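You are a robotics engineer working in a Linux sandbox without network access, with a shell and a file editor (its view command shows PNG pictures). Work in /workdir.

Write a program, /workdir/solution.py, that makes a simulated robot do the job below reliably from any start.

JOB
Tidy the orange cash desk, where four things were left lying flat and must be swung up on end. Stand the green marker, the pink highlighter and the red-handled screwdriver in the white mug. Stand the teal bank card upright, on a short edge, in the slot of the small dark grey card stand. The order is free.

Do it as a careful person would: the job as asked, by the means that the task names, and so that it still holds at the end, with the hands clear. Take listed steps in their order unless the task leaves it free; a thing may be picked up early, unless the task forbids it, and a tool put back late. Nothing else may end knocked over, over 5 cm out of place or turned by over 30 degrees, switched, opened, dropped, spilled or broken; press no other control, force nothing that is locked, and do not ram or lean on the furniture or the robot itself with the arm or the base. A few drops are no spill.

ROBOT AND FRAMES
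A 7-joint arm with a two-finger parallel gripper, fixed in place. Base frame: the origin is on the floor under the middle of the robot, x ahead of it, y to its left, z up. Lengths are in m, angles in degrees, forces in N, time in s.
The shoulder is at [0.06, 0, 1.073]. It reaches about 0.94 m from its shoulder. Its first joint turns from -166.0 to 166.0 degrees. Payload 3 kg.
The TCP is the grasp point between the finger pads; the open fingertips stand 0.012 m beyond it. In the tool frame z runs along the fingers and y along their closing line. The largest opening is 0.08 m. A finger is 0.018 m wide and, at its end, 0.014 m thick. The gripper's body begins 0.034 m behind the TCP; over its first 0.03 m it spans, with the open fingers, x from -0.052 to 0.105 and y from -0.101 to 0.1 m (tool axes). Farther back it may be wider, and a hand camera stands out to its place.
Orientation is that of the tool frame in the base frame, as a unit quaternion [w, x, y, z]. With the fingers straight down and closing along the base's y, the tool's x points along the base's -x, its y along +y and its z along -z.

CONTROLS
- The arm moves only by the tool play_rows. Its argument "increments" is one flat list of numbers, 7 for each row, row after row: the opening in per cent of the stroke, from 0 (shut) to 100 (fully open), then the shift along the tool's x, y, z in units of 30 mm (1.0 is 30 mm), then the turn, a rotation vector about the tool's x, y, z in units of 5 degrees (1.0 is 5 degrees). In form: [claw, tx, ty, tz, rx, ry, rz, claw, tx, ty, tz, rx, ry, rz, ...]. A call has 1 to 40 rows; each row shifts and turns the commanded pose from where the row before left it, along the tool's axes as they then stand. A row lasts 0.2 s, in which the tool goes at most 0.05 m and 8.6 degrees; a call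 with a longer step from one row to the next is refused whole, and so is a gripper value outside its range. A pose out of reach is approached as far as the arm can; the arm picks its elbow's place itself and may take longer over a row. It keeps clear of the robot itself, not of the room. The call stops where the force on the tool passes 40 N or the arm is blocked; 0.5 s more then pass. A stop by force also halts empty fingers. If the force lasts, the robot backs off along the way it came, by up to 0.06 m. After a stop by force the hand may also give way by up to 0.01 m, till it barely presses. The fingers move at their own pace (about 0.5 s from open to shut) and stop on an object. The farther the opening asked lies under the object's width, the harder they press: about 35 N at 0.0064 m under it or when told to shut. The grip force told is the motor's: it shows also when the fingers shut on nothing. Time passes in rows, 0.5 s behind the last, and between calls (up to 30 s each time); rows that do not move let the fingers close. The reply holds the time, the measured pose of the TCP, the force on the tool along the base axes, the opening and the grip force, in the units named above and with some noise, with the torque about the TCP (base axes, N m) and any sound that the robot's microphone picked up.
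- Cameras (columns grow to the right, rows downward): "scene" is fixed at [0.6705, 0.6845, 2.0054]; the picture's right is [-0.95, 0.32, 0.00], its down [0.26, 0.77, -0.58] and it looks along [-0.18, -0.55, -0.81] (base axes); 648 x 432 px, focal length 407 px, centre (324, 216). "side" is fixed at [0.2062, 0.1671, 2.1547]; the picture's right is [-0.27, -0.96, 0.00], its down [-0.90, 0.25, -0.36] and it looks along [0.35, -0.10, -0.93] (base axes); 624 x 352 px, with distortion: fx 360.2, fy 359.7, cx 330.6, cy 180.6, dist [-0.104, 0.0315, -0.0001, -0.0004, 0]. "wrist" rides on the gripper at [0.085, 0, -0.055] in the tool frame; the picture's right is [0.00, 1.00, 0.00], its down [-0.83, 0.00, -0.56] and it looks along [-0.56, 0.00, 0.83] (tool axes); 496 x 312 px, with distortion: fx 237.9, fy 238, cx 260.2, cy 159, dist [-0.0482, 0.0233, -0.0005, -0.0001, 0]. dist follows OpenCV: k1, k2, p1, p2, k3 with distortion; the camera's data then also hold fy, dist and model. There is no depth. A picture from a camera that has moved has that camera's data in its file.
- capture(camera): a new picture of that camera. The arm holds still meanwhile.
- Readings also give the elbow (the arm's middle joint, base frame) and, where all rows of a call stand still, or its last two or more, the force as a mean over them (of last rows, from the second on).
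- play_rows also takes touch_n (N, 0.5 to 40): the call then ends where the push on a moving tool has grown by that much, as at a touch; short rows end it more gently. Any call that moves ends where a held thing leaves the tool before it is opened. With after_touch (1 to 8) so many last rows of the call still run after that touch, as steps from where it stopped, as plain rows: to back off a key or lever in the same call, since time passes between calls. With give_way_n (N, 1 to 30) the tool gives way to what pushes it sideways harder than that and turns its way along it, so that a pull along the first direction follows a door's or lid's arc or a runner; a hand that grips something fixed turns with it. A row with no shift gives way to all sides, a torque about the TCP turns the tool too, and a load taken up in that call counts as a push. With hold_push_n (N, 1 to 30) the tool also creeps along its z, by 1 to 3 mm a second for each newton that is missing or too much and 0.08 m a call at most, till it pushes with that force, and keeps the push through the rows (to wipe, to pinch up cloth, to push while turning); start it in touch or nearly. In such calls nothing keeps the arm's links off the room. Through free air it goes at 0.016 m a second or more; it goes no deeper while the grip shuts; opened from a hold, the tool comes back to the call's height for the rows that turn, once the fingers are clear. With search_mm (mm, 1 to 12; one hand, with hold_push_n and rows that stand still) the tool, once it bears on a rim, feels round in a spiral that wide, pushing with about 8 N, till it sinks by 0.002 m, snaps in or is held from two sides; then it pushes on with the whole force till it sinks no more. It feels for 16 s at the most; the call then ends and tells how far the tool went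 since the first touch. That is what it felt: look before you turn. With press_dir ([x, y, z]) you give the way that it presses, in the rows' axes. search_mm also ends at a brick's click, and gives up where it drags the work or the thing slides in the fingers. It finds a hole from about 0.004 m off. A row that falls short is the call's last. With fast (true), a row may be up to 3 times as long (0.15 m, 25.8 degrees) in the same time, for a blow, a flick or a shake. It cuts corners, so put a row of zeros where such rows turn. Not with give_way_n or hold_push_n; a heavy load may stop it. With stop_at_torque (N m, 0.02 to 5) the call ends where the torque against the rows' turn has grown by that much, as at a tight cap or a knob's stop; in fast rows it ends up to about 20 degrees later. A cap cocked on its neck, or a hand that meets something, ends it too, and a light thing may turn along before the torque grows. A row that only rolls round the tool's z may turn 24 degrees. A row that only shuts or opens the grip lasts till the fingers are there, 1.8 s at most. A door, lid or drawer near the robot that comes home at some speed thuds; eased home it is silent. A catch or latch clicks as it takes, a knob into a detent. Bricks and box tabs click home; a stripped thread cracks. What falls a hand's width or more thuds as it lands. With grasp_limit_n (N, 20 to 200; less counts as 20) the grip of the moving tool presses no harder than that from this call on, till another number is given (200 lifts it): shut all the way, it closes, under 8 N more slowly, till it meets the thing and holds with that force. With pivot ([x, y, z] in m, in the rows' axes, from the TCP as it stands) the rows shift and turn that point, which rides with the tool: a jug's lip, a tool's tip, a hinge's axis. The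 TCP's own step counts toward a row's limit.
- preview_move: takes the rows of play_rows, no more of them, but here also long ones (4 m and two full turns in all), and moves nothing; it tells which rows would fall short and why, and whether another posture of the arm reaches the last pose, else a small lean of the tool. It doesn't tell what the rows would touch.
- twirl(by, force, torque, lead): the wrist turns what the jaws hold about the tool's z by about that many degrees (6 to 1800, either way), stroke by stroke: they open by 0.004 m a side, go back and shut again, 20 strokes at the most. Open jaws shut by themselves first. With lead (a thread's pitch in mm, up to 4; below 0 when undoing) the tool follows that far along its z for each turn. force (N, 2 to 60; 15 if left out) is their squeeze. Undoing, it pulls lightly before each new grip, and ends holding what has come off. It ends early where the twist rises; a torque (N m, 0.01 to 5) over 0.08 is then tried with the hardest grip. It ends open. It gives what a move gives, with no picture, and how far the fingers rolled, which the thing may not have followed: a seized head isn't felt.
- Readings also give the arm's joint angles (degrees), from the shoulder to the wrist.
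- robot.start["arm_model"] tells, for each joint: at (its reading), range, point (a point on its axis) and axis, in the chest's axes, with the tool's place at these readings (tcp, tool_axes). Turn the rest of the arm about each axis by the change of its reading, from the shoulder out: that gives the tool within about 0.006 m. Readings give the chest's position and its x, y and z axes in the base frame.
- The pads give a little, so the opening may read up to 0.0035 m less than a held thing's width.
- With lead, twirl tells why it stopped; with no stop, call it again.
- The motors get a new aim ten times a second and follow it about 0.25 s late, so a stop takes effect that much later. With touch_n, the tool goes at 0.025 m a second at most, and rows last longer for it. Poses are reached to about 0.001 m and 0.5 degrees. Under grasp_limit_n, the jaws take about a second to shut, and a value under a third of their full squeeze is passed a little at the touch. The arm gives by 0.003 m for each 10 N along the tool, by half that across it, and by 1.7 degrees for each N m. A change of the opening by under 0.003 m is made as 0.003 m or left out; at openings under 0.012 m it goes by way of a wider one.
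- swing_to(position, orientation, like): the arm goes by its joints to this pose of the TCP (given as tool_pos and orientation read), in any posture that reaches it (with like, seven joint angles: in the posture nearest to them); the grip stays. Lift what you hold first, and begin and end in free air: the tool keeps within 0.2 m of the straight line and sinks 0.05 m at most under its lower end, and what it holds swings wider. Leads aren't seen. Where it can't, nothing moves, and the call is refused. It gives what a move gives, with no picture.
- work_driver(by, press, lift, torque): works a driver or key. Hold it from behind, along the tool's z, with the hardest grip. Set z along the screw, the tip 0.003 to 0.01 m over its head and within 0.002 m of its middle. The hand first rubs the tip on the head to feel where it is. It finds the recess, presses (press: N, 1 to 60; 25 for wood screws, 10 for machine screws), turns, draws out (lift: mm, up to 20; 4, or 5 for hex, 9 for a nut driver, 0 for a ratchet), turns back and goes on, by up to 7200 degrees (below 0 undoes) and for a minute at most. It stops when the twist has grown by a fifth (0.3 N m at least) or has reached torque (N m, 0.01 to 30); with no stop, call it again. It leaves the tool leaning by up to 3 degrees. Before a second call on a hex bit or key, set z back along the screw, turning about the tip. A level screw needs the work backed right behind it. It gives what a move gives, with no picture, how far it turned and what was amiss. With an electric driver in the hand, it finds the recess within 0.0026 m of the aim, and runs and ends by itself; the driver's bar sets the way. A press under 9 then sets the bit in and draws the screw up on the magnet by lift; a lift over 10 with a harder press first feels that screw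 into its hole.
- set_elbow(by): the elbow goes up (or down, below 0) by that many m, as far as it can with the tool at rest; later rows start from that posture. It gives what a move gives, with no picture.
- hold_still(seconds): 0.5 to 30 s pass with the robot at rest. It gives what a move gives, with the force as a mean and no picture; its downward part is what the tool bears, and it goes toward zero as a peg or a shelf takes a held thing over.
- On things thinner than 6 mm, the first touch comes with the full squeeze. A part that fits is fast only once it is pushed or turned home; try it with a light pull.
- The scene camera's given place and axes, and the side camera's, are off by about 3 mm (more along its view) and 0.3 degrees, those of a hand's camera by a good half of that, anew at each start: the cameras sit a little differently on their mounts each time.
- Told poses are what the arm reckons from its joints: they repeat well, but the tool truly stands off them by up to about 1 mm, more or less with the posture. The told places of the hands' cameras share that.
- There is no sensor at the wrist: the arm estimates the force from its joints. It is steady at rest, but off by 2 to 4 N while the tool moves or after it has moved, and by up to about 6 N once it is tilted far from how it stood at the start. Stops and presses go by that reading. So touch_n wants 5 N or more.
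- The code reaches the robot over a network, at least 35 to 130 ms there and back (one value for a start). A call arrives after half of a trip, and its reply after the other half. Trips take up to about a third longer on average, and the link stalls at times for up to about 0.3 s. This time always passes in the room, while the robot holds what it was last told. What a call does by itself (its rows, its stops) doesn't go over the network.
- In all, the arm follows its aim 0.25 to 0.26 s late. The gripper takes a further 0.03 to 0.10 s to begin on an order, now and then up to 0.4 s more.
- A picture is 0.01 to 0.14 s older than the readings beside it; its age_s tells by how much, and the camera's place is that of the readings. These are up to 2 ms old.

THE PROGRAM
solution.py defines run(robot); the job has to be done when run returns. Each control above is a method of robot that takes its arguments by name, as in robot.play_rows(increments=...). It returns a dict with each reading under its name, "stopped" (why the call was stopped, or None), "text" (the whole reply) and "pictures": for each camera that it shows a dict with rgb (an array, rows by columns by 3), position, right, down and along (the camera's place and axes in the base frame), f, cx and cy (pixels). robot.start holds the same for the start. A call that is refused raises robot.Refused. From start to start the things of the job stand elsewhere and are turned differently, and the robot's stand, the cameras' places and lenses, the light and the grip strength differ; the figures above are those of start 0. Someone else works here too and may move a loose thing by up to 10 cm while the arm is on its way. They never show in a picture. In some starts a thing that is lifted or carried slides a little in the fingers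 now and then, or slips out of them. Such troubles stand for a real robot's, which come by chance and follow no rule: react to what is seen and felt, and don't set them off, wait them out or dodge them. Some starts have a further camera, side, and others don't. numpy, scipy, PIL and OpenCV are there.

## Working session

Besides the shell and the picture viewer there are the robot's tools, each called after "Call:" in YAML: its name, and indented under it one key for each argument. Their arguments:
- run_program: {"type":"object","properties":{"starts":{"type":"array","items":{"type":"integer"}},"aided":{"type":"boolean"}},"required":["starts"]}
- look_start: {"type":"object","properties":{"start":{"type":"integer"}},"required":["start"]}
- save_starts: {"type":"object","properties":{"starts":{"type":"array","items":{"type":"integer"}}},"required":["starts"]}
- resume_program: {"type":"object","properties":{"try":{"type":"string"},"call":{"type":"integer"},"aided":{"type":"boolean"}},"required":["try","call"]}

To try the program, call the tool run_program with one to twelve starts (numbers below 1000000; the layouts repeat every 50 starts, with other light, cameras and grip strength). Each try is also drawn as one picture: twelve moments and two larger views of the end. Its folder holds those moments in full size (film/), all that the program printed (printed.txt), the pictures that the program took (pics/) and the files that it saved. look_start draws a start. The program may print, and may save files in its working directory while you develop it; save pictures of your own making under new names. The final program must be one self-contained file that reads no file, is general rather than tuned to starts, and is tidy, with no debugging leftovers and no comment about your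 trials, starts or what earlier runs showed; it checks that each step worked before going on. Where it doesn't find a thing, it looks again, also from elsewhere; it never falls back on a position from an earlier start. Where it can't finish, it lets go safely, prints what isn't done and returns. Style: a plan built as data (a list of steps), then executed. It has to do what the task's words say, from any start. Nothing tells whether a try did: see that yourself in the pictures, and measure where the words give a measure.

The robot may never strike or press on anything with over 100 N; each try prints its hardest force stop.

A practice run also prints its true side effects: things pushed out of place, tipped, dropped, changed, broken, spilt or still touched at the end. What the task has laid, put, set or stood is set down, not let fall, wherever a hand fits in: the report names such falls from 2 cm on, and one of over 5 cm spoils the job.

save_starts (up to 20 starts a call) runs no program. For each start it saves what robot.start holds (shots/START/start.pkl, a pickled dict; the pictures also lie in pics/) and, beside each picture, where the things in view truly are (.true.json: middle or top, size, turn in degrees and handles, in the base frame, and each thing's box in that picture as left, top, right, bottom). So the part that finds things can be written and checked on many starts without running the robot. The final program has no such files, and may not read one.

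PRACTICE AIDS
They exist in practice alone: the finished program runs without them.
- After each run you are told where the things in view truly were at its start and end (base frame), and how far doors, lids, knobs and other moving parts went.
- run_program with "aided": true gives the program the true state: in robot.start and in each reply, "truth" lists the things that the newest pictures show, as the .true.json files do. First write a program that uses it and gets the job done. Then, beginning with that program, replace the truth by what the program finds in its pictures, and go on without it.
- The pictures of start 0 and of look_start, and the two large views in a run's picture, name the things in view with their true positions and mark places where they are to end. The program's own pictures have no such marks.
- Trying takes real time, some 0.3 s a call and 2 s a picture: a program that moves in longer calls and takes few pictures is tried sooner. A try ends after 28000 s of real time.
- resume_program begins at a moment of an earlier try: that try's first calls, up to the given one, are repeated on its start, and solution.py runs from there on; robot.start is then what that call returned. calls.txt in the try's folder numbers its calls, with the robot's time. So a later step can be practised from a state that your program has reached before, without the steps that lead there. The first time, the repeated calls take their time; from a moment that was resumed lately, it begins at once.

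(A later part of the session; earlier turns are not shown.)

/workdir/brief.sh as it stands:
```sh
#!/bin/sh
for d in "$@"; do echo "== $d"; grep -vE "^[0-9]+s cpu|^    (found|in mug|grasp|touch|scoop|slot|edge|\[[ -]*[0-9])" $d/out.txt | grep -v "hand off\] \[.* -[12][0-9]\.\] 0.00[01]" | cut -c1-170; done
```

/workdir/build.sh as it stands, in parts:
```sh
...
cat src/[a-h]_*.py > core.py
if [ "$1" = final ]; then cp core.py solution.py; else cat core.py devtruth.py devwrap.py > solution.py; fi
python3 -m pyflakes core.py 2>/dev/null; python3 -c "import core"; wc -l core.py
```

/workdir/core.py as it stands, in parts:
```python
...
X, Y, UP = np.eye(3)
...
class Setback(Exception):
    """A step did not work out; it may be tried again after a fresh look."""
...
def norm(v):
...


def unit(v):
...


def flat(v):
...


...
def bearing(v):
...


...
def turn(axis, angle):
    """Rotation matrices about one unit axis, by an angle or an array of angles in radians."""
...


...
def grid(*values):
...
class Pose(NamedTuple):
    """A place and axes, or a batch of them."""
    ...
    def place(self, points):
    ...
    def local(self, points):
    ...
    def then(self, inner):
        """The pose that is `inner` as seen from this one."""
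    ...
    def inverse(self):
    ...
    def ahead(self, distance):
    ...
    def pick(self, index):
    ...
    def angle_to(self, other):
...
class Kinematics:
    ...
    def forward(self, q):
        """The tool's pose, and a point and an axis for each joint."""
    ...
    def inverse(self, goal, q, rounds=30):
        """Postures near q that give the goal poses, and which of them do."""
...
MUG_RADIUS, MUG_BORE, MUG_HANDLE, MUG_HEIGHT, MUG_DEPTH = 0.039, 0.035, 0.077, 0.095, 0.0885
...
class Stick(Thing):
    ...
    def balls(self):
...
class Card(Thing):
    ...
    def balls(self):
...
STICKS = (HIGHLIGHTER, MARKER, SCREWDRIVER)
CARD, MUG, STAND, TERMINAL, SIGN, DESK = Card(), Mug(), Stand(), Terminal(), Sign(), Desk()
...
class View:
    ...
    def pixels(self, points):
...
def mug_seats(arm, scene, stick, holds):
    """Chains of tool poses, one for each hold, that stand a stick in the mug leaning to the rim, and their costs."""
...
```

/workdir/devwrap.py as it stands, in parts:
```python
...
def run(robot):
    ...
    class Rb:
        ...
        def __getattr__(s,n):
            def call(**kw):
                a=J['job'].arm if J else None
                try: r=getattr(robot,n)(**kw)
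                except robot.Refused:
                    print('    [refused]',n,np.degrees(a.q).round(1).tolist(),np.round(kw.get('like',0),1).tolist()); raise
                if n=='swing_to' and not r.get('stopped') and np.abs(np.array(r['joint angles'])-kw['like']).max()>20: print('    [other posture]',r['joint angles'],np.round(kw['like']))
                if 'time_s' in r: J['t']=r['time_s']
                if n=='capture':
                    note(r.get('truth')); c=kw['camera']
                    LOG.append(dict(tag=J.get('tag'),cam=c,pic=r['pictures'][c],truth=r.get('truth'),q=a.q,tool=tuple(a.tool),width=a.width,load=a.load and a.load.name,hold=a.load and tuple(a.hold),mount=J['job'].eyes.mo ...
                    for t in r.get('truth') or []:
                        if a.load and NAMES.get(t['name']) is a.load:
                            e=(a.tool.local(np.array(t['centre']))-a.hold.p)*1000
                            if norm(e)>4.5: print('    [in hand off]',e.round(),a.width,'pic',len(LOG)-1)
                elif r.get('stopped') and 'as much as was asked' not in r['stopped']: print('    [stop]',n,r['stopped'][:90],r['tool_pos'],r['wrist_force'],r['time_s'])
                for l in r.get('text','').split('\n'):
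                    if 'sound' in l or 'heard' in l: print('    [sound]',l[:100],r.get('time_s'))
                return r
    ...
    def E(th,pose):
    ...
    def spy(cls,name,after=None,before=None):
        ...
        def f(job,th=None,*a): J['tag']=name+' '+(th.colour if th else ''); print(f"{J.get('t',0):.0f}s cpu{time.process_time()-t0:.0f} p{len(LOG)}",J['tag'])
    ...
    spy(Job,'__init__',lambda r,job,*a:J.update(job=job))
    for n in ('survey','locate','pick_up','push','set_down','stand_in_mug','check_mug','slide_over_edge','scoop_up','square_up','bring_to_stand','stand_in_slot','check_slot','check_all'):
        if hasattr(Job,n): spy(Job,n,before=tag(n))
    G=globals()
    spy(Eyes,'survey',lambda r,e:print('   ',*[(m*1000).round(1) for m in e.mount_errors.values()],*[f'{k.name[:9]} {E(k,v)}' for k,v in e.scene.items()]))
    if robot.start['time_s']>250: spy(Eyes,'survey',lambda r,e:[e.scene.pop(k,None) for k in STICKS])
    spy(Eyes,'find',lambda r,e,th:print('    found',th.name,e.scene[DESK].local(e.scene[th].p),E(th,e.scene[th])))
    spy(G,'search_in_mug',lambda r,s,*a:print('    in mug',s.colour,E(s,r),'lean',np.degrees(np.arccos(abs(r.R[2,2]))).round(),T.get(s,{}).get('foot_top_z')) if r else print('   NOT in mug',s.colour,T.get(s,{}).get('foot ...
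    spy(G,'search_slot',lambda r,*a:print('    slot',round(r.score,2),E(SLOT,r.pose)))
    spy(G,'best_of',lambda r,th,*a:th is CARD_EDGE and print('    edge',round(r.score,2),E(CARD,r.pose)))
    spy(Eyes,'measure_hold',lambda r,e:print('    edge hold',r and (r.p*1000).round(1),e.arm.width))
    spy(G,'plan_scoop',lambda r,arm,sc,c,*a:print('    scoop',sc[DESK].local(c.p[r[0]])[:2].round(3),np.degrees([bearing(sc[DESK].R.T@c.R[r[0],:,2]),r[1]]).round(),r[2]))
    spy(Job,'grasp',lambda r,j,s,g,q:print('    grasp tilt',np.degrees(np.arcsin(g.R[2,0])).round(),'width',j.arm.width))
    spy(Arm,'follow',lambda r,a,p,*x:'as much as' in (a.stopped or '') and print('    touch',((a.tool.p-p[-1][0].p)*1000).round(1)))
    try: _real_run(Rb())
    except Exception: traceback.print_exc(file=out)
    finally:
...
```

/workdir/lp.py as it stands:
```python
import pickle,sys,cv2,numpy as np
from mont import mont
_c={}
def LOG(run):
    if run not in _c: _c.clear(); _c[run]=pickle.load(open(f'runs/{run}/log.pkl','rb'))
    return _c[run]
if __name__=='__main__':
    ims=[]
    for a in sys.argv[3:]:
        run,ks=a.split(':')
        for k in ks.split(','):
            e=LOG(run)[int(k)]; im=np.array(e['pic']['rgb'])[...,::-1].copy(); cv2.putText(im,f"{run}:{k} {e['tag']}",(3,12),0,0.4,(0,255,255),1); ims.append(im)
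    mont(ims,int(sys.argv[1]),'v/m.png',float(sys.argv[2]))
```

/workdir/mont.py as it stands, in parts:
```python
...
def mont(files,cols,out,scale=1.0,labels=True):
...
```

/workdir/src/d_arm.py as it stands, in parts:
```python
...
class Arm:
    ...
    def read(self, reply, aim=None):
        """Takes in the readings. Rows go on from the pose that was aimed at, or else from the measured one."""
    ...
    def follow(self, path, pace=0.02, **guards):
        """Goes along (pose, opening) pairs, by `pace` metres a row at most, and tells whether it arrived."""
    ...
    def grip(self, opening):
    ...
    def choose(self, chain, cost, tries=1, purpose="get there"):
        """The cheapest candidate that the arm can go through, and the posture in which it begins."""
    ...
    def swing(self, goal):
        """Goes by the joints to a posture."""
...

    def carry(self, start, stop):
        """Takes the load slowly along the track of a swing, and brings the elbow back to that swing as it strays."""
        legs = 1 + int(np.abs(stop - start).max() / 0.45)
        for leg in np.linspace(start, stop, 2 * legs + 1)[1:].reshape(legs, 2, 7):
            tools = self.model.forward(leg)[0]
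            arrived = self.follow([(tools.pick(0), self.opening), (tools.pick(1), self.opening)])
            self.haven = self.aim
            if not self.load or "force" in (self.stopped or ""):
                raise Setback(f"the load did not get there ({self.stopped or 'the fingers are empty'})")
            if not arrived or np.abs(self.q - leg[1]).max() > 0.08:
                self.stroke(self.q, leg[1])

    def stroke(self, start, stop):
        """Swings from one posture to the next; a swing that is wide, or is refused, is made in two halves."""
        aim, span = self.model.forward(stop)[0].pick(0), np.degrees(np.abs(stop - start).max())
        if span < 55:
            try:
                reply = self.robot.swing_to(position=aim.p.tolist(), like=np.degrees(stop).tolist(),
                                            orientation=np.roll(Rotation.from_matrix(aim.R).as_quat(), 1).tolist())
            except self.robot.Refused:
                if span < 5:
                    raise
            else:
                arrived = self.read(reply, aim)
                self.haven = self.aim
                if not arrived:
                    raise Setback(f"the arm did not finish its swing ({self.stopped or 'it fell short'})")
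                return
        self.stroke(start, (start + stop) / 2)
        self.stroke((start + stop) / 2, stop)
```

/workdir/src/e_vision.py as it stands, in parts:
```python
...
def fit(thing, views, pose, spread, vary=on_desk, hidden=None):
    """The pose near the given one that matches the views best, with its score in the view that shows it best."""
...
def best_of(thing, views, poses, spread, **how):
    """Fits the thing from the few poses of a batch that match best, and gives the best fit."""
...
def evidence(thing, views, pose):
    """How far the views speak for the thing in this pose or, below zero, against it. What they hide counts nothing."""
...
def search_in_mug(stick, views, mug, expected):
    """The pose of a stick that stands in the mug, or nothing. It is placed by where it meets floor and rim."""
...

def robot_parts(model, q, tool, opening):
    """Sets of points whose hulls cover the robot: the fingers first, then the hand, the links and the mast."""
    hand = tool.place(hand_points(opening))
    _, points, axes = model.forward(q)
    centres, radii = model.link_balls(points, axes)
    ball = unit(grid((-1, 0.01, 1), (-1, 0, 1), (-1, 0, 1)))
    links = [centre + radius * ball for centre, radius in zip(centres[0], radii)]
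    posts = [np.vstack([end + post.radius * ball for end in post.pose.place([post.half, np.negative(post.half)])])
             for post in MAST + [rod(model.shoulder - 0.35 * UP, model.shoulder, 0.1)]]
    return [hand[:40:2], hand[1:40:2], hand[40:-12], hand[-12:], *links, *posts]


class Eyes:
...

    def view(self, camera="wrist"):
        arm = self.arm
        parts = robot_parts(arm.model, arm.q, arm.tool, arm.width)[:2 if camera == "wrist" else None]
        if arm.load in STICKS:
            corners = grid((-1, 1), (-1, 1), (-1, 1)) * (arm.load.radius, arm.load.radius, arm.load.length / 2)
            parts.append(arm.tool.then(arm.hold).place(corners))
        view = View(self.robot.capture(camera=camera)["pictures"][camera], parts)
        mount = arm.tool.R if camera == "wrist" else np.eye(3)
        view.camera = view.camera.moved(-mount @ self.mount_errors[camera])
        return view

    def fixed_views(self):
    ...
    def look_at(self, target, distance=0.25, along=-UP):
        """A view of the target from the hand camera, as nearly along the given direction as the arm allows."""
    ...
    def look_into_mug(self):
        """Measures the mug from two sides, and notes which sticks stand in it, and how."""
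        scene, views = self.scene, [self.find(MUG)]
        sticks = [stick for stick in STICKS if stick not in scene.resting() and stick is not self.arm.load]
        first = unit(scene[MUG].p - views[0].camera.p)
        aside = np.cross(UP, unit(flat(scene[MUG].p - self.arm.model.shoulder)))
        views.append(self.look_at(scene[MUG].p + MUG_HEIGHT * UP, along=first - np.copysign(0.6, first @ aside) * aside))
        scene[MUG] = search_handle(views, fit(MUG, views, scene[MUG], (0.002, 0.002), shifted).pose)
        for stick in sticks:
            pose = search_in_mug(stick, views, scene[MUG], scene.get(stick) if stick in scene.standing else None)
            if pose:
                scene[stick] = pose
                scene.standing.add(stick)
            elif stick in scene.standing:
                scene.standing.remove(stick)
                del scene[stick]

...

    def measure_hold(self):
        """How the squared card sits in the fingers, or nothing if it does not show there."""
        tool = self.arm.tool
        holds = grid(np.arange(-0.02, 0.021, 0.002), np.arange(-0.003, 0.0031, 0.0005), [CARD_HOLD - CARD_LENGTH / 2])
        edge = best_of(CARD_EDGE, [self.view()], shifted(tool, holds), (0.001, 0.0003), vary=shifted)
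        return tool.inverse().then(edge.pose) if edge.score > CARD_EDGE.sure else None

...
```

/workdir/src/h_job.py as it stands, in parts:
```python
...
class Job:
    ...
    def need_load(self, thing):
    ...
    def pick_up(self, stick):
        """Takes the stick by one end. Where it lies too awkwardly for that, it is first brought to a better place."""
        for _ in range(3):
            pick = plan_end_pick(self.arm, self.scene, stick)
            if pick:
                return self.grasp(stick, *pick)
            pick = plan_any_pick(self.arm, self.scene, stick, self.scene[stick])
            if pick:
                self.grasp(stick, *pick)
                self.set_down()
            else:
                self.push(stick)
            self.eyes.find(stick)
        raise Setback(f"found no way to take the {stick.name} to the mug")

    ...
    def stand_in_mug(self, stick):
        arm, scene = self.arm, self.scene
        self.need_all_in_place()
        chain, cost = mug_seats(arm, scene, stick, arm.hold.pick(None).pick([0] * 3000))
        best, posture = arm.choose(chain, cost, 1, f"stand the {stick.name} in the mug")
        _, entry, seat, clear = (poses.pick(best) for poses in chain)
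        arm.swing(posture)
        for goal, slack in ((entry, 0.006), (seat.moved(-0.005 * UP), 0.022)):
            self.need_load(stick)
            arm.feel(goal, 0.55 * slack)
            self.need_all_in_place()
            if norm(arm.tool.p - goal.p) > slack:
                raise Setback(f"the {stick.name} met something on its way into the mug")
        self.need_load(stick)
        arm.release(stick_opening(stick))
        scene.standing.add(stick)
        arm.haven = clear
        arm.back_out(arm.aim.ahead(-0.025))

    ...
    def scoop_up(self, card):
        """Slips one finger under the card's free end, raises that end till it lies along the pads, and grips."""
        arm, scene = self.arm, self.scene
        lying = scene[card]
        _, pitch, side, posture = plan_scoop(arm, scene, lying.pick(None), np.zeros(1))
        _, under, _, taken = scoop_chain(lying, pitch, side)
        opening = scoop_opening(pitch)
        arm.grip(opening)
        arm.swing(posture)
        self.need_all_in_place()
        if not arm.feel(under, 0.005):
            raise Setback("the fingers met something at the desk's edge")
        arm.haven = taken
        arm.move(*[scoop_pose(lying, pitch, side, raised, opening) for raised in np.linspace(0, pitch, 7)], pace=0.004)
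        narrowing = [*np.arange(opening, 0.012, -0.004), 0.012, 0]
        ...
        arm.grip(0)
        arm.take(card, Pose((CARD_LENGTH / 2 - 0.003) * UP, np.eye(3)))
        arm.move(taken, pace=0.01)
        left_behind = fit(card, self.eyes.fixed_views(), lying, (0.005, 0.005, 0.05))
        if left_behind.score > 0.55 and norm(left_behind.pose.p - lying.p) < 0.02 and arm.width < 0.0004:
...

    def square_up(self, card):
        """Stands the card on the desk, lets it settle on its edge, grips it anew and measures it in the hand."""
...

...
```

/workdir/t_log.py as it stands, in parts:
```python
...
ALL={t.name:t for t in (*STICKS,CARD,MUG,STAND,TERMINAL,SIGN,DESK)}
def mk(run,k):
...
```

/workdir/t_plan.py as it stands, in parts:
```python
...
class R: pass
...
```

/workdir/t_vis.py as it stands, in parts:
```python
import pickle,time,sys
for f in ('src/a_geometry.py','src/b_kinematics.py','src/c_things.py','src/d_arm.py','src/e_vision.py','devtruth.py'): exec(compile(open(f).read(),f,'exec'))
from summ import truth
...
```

```bash
cd /workdir && grep -A12 "stand_in_mug red$" runs/032_start36/out.txt | head -16 | cut -c1-130; for r in 33 35 36; do grep -B5 "NOT in mug [a-z]* \[1.11[1-9], 1.2" runs/032_start$r/out.txt | grep -E "^[0-9]+s|NOT" | head -8; done; cat t_mug.py
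```

```text
281s cpu103 p54 stand_in_mug red
    [in hand off] [ 3. -1. 11.] 0.0136 pic 56
    [in hand off] [ 3. -1. 11.] 0.0136 pic 57
    touch [-0.9  0.7 16.9]
    touch [-1.2 -0.6 16.8]
    [truly moved] white mug [0.872, -0.33, 1.157] [0.873, -0.347, 1.158] stand_in_mug red 58
    [in hand off] [ 4. -1. 12.] 0.0136 pic 58
    [in hand off] [ 4. -1. 12.] 0.0136 pic 59
319s cpu108 p60 check_mug red
    found white mug [0.518 0.148 0.   ] err [-1 -3  0]
    in mug pink err [-2 -1 -1] lean 22.0 [1.115, 1.233]
    in mug green err [-3 -4 -2] lean 25.0 [1.116, 1.245]
   NOT in mug red [1.114, 1.256]
529s cpu182 p103 check_slot teal
533s cpu182 p104 check_all cool
   NOT in mug red [1.111, 1.241]
432s cpu133 p84 check_slot teal
436s cpu133 p85 check_all cool
   NOT in mug green [1.116, 1.253]
319s cpu108 p60 check_mug red
   NOT in mug red [1.114, 1.256]
714s cpu207 p128 check_slot teal
717s cpu207 p129 check_all cool
   NOT in mug red [1.114, 1.256]
724s cpu211 p133 locate red
   NOT in mug pink [1.115, 1.233]
   NOT in mug red [1.114, 1.256]
from t_log import *
from mont import mont
ims=[]
for a in sys.argv[1:]:
    run,ks=a.split(':')
    for k in map(int,ks.split(',')):
        e,v,sc,tool,T=mk(run,k); u,w=v.pixels(sc[MUG].p+0.09*UP).astype(int)
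        im=np.pad(np.array(e['pic']['rgb'])[...,::-1],((90,90),(90,90),(0,0)))[w:w+180,u:u+180]
        ims.append(cv2.resize(im,None,fx=2,fy=2,interpolation=cv2.INTER_CUBIC))
mont(ims,4,'v/m.png')
```

```bash
cd /workdir && python3 t_mug.py 032_start33:106,107 032_start35:87,88 032_start36:60,61,135,136
```

```text
(no output)
```

View /workdir/v/m.png

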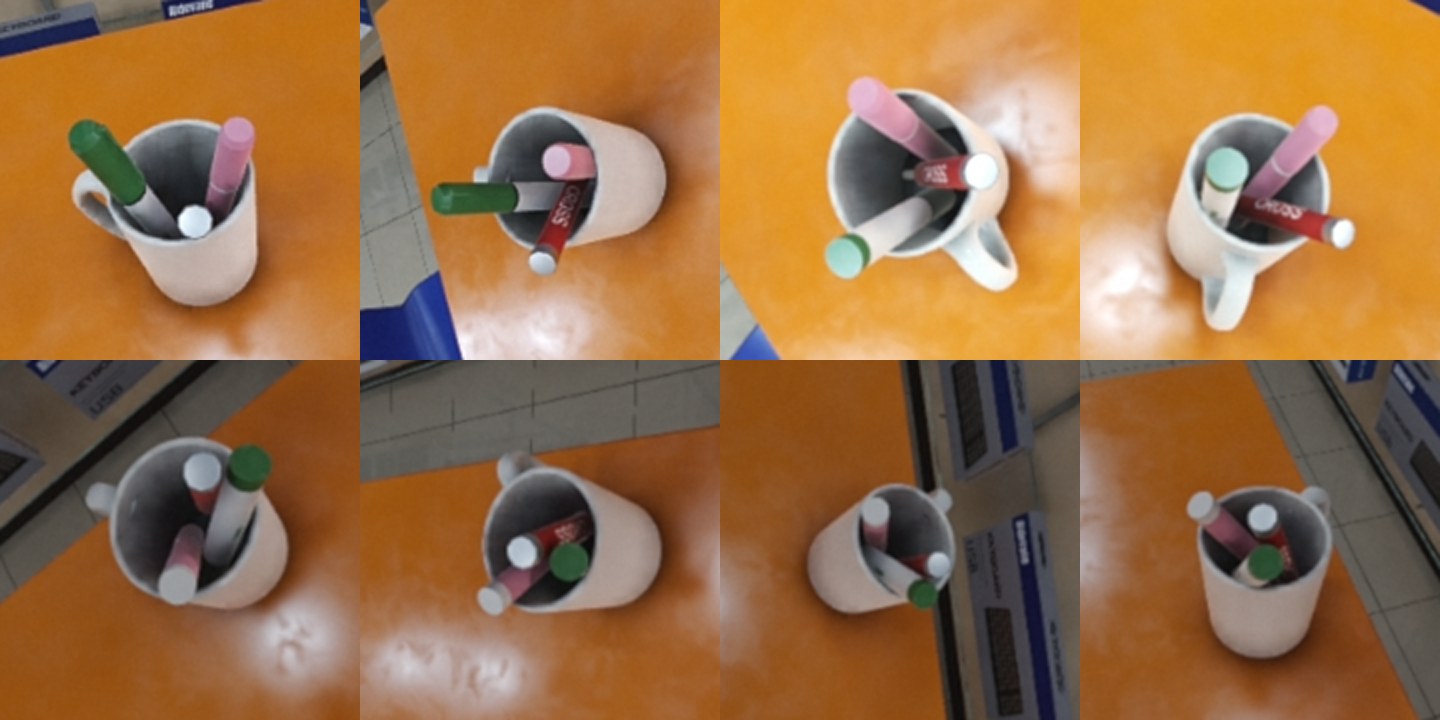

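```bash
cd /workdir && grep -E "in mug|found white|grasp|^[0-9]+s" runs/032_start36/out.txt | sed -n 3,34p | cut -c1-100; python3 - <<'EOF'
from t_log import *
from mont import mont
ims=[]
run='032_start36'
for k in (42,43,56,57,58,59):
    e,v,sc,tool,T=mk(run,k); u,w=v.pixels(sc[MUG].p+0.11*UP).astype(int); h=90 if e['cam']=='wrist' else 55
    im=np.pad(np.array(e['pic']['rgb'])[...,::-1],((h,h),(h,h),(0,0)))[w:w+2*h,u:u+2*h]
    ims.append(np.clip(cv2.resize(im,(400,400),interpolation=cv2.INTER_CUBIC)*1.4,0,255).astype(np.uint8))
    print(k,e['cam'],tool.p,tool.R[:,2],'mug',sc[MUG].p,np.degrees(bearing(sc[MUG].R[:,0])).round(),[(t.colour,T[t]['centre']) for t in T if t in STICKS or t is MUG])
mont(ims,3,'v/m.png')
EOF
```

```text
    found white mug [0.51  0.156 0.   ] err [-1 -3  0]
83s cpu57 p15 pick_up pink
    grasp tilt -20.0 width 0.0149
104s cpu61 p18 stand_in_mug pink
142s cpu69 p24 check_mug pink
    found white mug [0.51  0.156 0.   ] err [-1 -2  0]
    in mug pink err [ 3 -5 -3] lean 21.0 [1.116, 1.237]
147s cpu72 p26 locate green
    found white mug [0.51  0.155 0.   ] err [-1 -3  0]
    in mug pink err [-1 -4 -1] lean 17.0 [1.116, 1.237]
160s cpu76 p31 pick_up green
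    grasp tilt 20.0 width 0.0159
175s cpu80 p34 stand_in_mug green
208s cpu85 p40 check_mug green
    found white mug [0.51  0.156 0.   ] err [-1 -3  0]
    in mug pink err [-1 -3 -1] lean 21.0 [1.114, 1.233]
    in mug green err [-1 -3 -2] lean 14.0 [1.116, 1.252]
218s cpu89 p42 locate red
    found white mug [0.51  0.156 0.   ] err [-1 -3  0]
    in mug pink err [-3 -3  0] lean 19.0 [1.114, 1.233]
    in mug green err [-1 -2 -3] lean 17.0 [1.116, 1.252]
233s cpu95 p47 pick_up red
    grasp tilt 15.0 width 0.0125
248s cpu98 p50 set_down 
    grasp tilt -20.0 width 0.0136
281s cpu103 p54 stand_in_mug red
319s cpu108 p60 check_mug red
    found white mug [0.518 0.148 0.   ] err [-1 -3  0]
    in mug pink err [-2 -1 -1] lean 22.0 [1.115, 1.233]
    in mug green err [-3 -4 -2] lean 25.0 [1.116, 1.245]
   NOT in mug red [1.114, 1.256]
325s cpu114 p62 locate red
42 scene [ 0.74  -0.321  1.337] [ 0.713 -0.131 -0.688] mug [ 0.853 -0.336  1.11 ] 10.0 [('green', [0.853, -0.353, 1.184]), ('cool', [0.872, -0.33, 1.157]), ('pink', [0.85, -0.321, 1.174]), ('red', [0.462, -0.328, 1.117])]
43 side [ 0.74  -0.321  1.337] [ 0.713 -0.131 -0.688] mug [ 0.853 -0.336  1.11 ] 10.0 [('green', [0.853, -0.353, 1.184]), ('cool', [0.872, -0.33, 1.157]), ('pink', [0.85, -0.321, 1.174]), ('red', [0.462, -0.328, 1.117])]
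56 scene [ 0.826 -0.348  1.352] [ 0.742 -0.589 -0.322] mug [ 0.853 -0.336  1.11 ] 10.0 [('green', [0.853, -0.353, 1.184]), ('cool', [0.872, -0.33, 1.157]), ('pink', [0.85, -0.321, 1.174]), ('red', [0.846, -0.357, 1.294])]
57 side [ 0.826 -0.348  1.352] [ 0.742 -0.589 -0.322] mug [ 0.853 -0.336  1.11 ] 10.0 [('green', [0.853, -0.352, 1.184]), ('cool', [0.872, -0.33, 1.157]), ('pink', [0.85, -0.321, 1.174]), ('red', [0.846, -0.357, 1.294])]
58 scene [ 0.824 -0.349  1.256] [ 0.737 -0.593 -0.325] mug [ 0.853 -0.336  1.11 ] 10.0 [('green', [0.84, -0.341, 1.181]), ('cool', [0.873, -0.347, 1.158]), ('pink', [0.86, -0.329, 1.174]), ('red', [0.845, -0.358, 1.199])]
59 side [ 0.824 -0.349  1.256] [ 0.737 -0.593 -0.325] mug [ 0.853 -0.336  1.11 ] 10.0 [('green', [0.84, -0.341, 1.181]), ('cool', [0.873, -0.347, 1.158]), ('pink', [0.86, -0.329, 1.174]), ('red', [0.845, -0.358, 1.199])]
```

View /workdir/v/m.png

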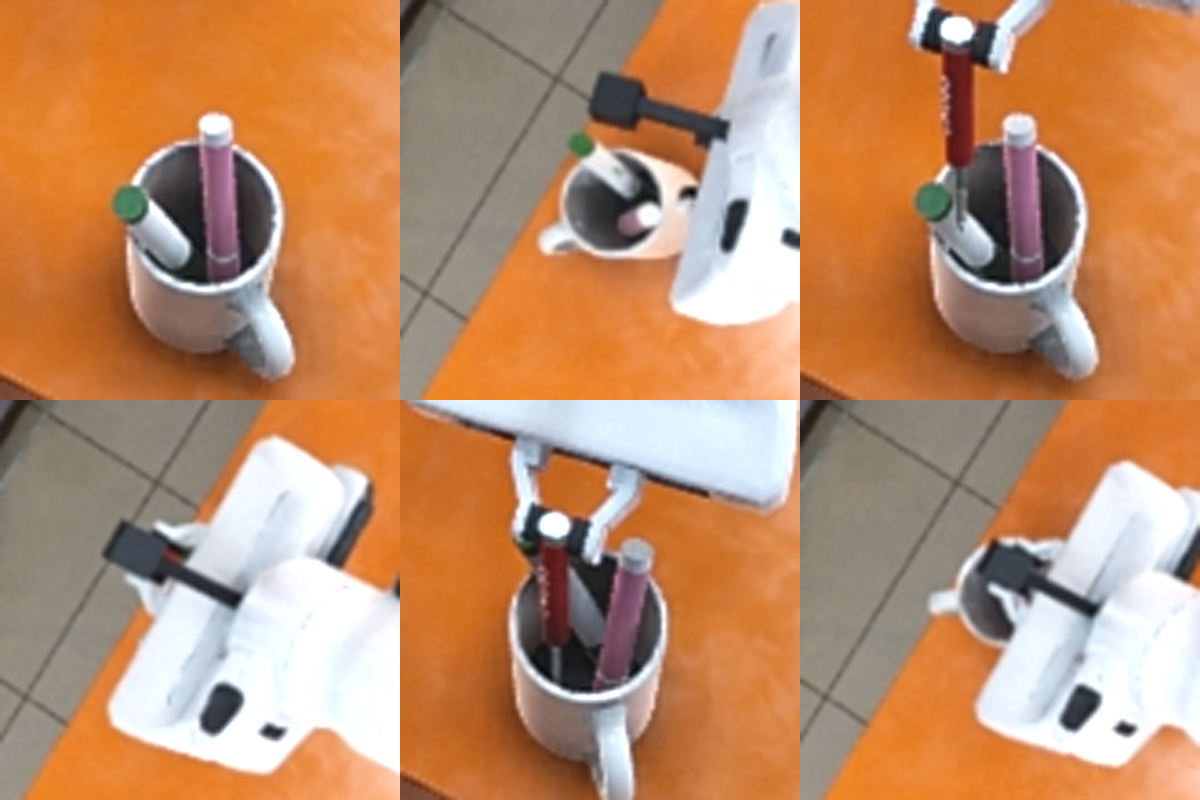

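```bash
cd /workdir && python3 - <<'EOF'
p='src/e_vision.py'; s=open(p).read()
s=s.replace('''    def view(self, camera="wrist"):
        arm = self.arm
        parts = robot_parts(arm.model, arm.q, arm.tool, arm.width)[:2 if camera == "wrist" else None]
        if arm.load in STICKS:
''','''    def view(self, camera="wrist", of_load=False):
        arm = self.arm
        parts = robot_parts(arm.model, arm.q, arm.tool, arm.width)[:2 if camera == "wrist" else None]
        if arm.load in STICKS and not of_load:
''')
s=s.replace('''def robot_parts(''','''def search_in_hand(stick, views, tool, hold):
    """How the held stick sits in the fingers, between which it may have swivelled and slid."""
    def slipped(pose, changes):
        return tool.then(Pose(changes * (1, 0, 1), turn(Y, changes[:, 1]))).then(tool.inverse().then(pose))

    expected = tool.then(hold)
    changes = grid((-0.006, 0, 0.006), np.radians(np.arange(-50, 51, 2)), (0, 0.003, 0.006))
    found = best_of(stick, views, slipped(expected, changes), (0.001, 0.02, 0.001), vary=slipped)
    clearly = evidence(stick, views, found.pose) > evidence(stick, views, expected) + 0.2
    return tool.inverse().then(found.pose) if found.score > stick.sure and clearly else hold


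def robot_parts(''')
s=s.replace('''        for stick in sticks:
            pose = search_in_mug(stick, views, scene[MUG], scene.get(stick) if stick in scene.standing else None)
            if pose:
''','''        further = [outward * 0.7 + aside * side - UP for side in (np.sign(first @ aside), -np.sign(first @ aside))]
        for stick in sticks:
            expected = scene[stick] if stick in scene.standing else None
            pose = search_in_mug(stick, views, scene[MUG], expected)
            while expected and further and not pose:
                views.append(self.look_at(mouth, along=further.pop(0)))
                pose = search_in_mug(stick, views, scene[MUG], expected)
            if pose:
''')
s=s.replace('''        first = unit(scene[MUG].p - views[0].camera.p)
        aside = np.cross(UP, unit(flat(scene[MUG].p - self.arm.model.shoulder)))
        views.append(self.look_at(scene[MUG].p + MUG_HEIGHT * UP, along=first - np.copysign(0.6, first @ aside) * aside))
''','''        mouth, first = scene[MUG].p + MUG_HEIGHT * UP, unit(scene[MUG].p - views[0].camera.p)
        outward = unit(flat(mouth - self.arm.model.shoulder))
        aside = np.copysign(1, first @ np.cross(UP, outward)) * np.cross(UP, outward)
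        views.append(self.look_at(mouth, along=first - 0.6 * aside))
''').replace("further = [outward * 0.7 + aside * side - UP for side in (np.sign(first @ aside), -np.sign(first @ aside))]","further = [0.7 * outward + side - UP for side in (aside, -aside)]")
s=s.replace('''    def measure_hold(self):''','''    def stick_has_slid(self):
        """Measures the held stick anew, and tells whether its ends are well off where they were thought to be."""
        arm, before = self.arm, self.arm.hold
        views = [self.view(camera, of_load=True) for camera in self.mount_errors]
        arm.hold = search_in_hand(arm.load, views, arm.tool, before)
        centres = arm.load.balls()[0]
        return norm(arm.hold.place(centres) - before.place(centres)).max() > 0.004

    def measure_hold(self):''')
open(p,'w').write(s)

p='src/h_job.py'; s=open(p).read()
s=s.replace('''        chain, cost = mug_seats(arm, scene, stick, arm.hold.pick(None).pick([0] * 3000))
        best, posture = arm.choose(chain, cost, 1, f"stand the {stick.name} in the mug")
        _, entry, seat, clear = (poses.pick(best) for poses in chain)
        arm.swing(posture)
''','''        for _ in range(3):
            chain, cost = mug_seats(arm, scene, stick, arm.hold.pick(None).pick([0] * 3000))
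            best, posture = arm.choose(chain, cost, 1, f"stand the {stick.name} in the mug")
            arm.swing(posture)
            self.need_load(stick)
            if not self.eyes.stick_has_slid():
                break
        _, entry, seat, clear = (poses.pick(best) for poses in chain)
''')
a=s.index('        left_behind = fit('); b=s.index('    def square_up(')
s=s[:a]+'''        views = self.eyes.fixed_views()
        held = fit(card, views, arm.tool.then(arm.hold).ahead(-0.005), (0.003, 0.003, 0.006), shifted)
        left = fit(card, views, lying, (0.003, 0.003, 0.05))
        if left.score > card.sure and evidence(card, views, left.pose) > evidence(card, views, held.pose) + 0.2:
            arm.load, scene[card] = None, left.pose
            arm.grip(opening)
            raise Setback("the card stayed on the desk")

'''+s[b:]
open(p,'w').write(s)

p='src/d_arm.py'; s=open(p).read()
a=s.index('    def carry('); b=s.index('        aim, span = ')
s=s[:a]+'''    def trace(self, start, stop):
        """Takes the tool slowly along the track of a swing, with the elbow left to itself; tells whether it arrived."""
        load, steps = self.load, 2 + int(np.abs(stop - start).max() / 0.3)
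        tools = self.model.forward(np.linspace(start, stop, steps + 1)[1:])[0]
        arrived = self.follow([(tools.pick(i), self.opening) for i in range(steps)])
        self.haven = self.aim
        if self.load is not load or "force" in (self.stopped or ""):
            raise Setback(f"the move was cut short ({self.stopped or 'the fingers are empty'})")
        return arrived

    def carry(self, start, stop):
        """Takes the load slowly from one posture to the next, and brings the elbow back in line as it strays."""
        knots = np.linspace(start, stop, 2 + int(np.abs(stop - start).max() / 0.45))
        for here, there in zip(knots, knots[1:]):
            if not self.trace(here, there) or np.abs(self.q - there).max() > 0.08:
                self.stroke(self.q, there)

    def stroke(self, start, stop):
        """Swings from one posture to the next; a swing that is wide, or is refused, is made in two halves."""
        # A swing that is to end with the upper arm upright may come out in quite another posture.
        if abs(stop[1]) < 0.1 and self.trace(start, stop):
            return
'''+s[b:]
open(p,'w').write(s)

p='devwrap.py'; s=open(p).read()
s=s.replace("    spy(G,'search_slot'","    spy(G,'search_in_hand',lambda r,s,v,tool,h:print('    in hand' if r is h else '   [HOLD CHANGED]',s.colour,'before',E(s,tool.then(h)),'after',E(s,tool.then(r)),np.degrees(r.angle_to(h)).round()))\n    spy(G,'search_slot'")
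s=s.replace("if norm(e)>4.5: print","if norm(e)>6.5 and c!='side': print")
open(p,'w').write(s)
EOF
sed -i 's/(found|in mug|/(found|in mug|in hand|/' brief.sh; ./build.sh; cat > t_hand.py <<'EOF'
from t_log import *
import os
rng=np.random.default_rng(0); mode=sys.argv[1]
for run in sorted(os.listdir('runs')):
    if run[:3] not in sys.argv[2:]: continue
    L=LOG(run); out=[]; k=0
    while k<len(L):
        e=L[k]; ks=[k]
        while ks[-1]+1<len(L) and np.allclose(L[ks[-1]+1]['q'],e['q']) and L[ks[-1]+1]['cam'] not in [L[j]['cam'] for j in ks]: ks.append(ks[-1]+1)
        k=ks[-1]+1
        if not e['load'] or ALL[e['load']] not in STICKS or 'stand_in' not in e['tag'] or e['tool'][0][2]<1.32: continue
        if run>'033' and not any(L[j]['cam']=='wrist' for j in ks): continue
        s=ALL[e['load']]; views=[]; T={}
        for j in ks:
            keep=L[j]['load']; L[j]['load']=None; _,v,sc,tool,t=mk(run,j); L[j]['load']=keep; T.update(t)
            if mode=='all' or L[j]['cam'] in mode: views.append(v)
        if s not in T: continue
        h=Pose(*e['hold']); c=tool.local(np.array(T[s]['centre'])); r=search_in_hand(s,views,tool,h)
        h2=Pose(np.zeros(3),turn(Y,np.sign(h.p[0])*0.25)).then(h); r2=search_in_hand(s,views,tool,h2)
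        out.append('%s %.0f>%.0f(%.0f°) %.0f>%.0f'%(s.colour[0],norm(h.p-c)*1e3,norm(r.p-c)*1e3,np.degrees(r.angle_to(h)),norm(h2.p-c)*1e3,norm(r2.p-c)*1e3))
    print(run,' | '.join(out),flush=True)
EOF
python3 t_hand.py all 032
```

```text
1766 core.py
032_start30 p 1>1(0°) 11>1 | g 3>3(0°) 12>8 | r 24>2(20°) 36>2
032_start31 p 1>1(0°) 11>4 | g 1>1(0°) 12>4 | r 1>1(0°) 11>3
032_start32 p 1>1(0°) 13>6 | g 2>2(0°) 11>11 | r 2>2(0°) 14>14
032_start33 p 5>5(0°) 16>16 | g 2>2(0°) 9>9 | r 2>2(0°) 14>14
032_start34 p 0>0(0°) 12>4 | g 1>1(0°) 11>11 | r 1>1(0°) 13>2
032_start35 p 2>2(0°) 13>13 | g 1>1(0°) 14>6 | r 2>6(5°) 12>12
032_start36 p 4>4(0°) 16>16 | g 3>3(0°) 14>3 | r 12>6(6°) 26>6
032_start37 p 4>2(4°) 16>2 | g 3>18(15°) 11>17 | r 3>3(0°) 10>4
```

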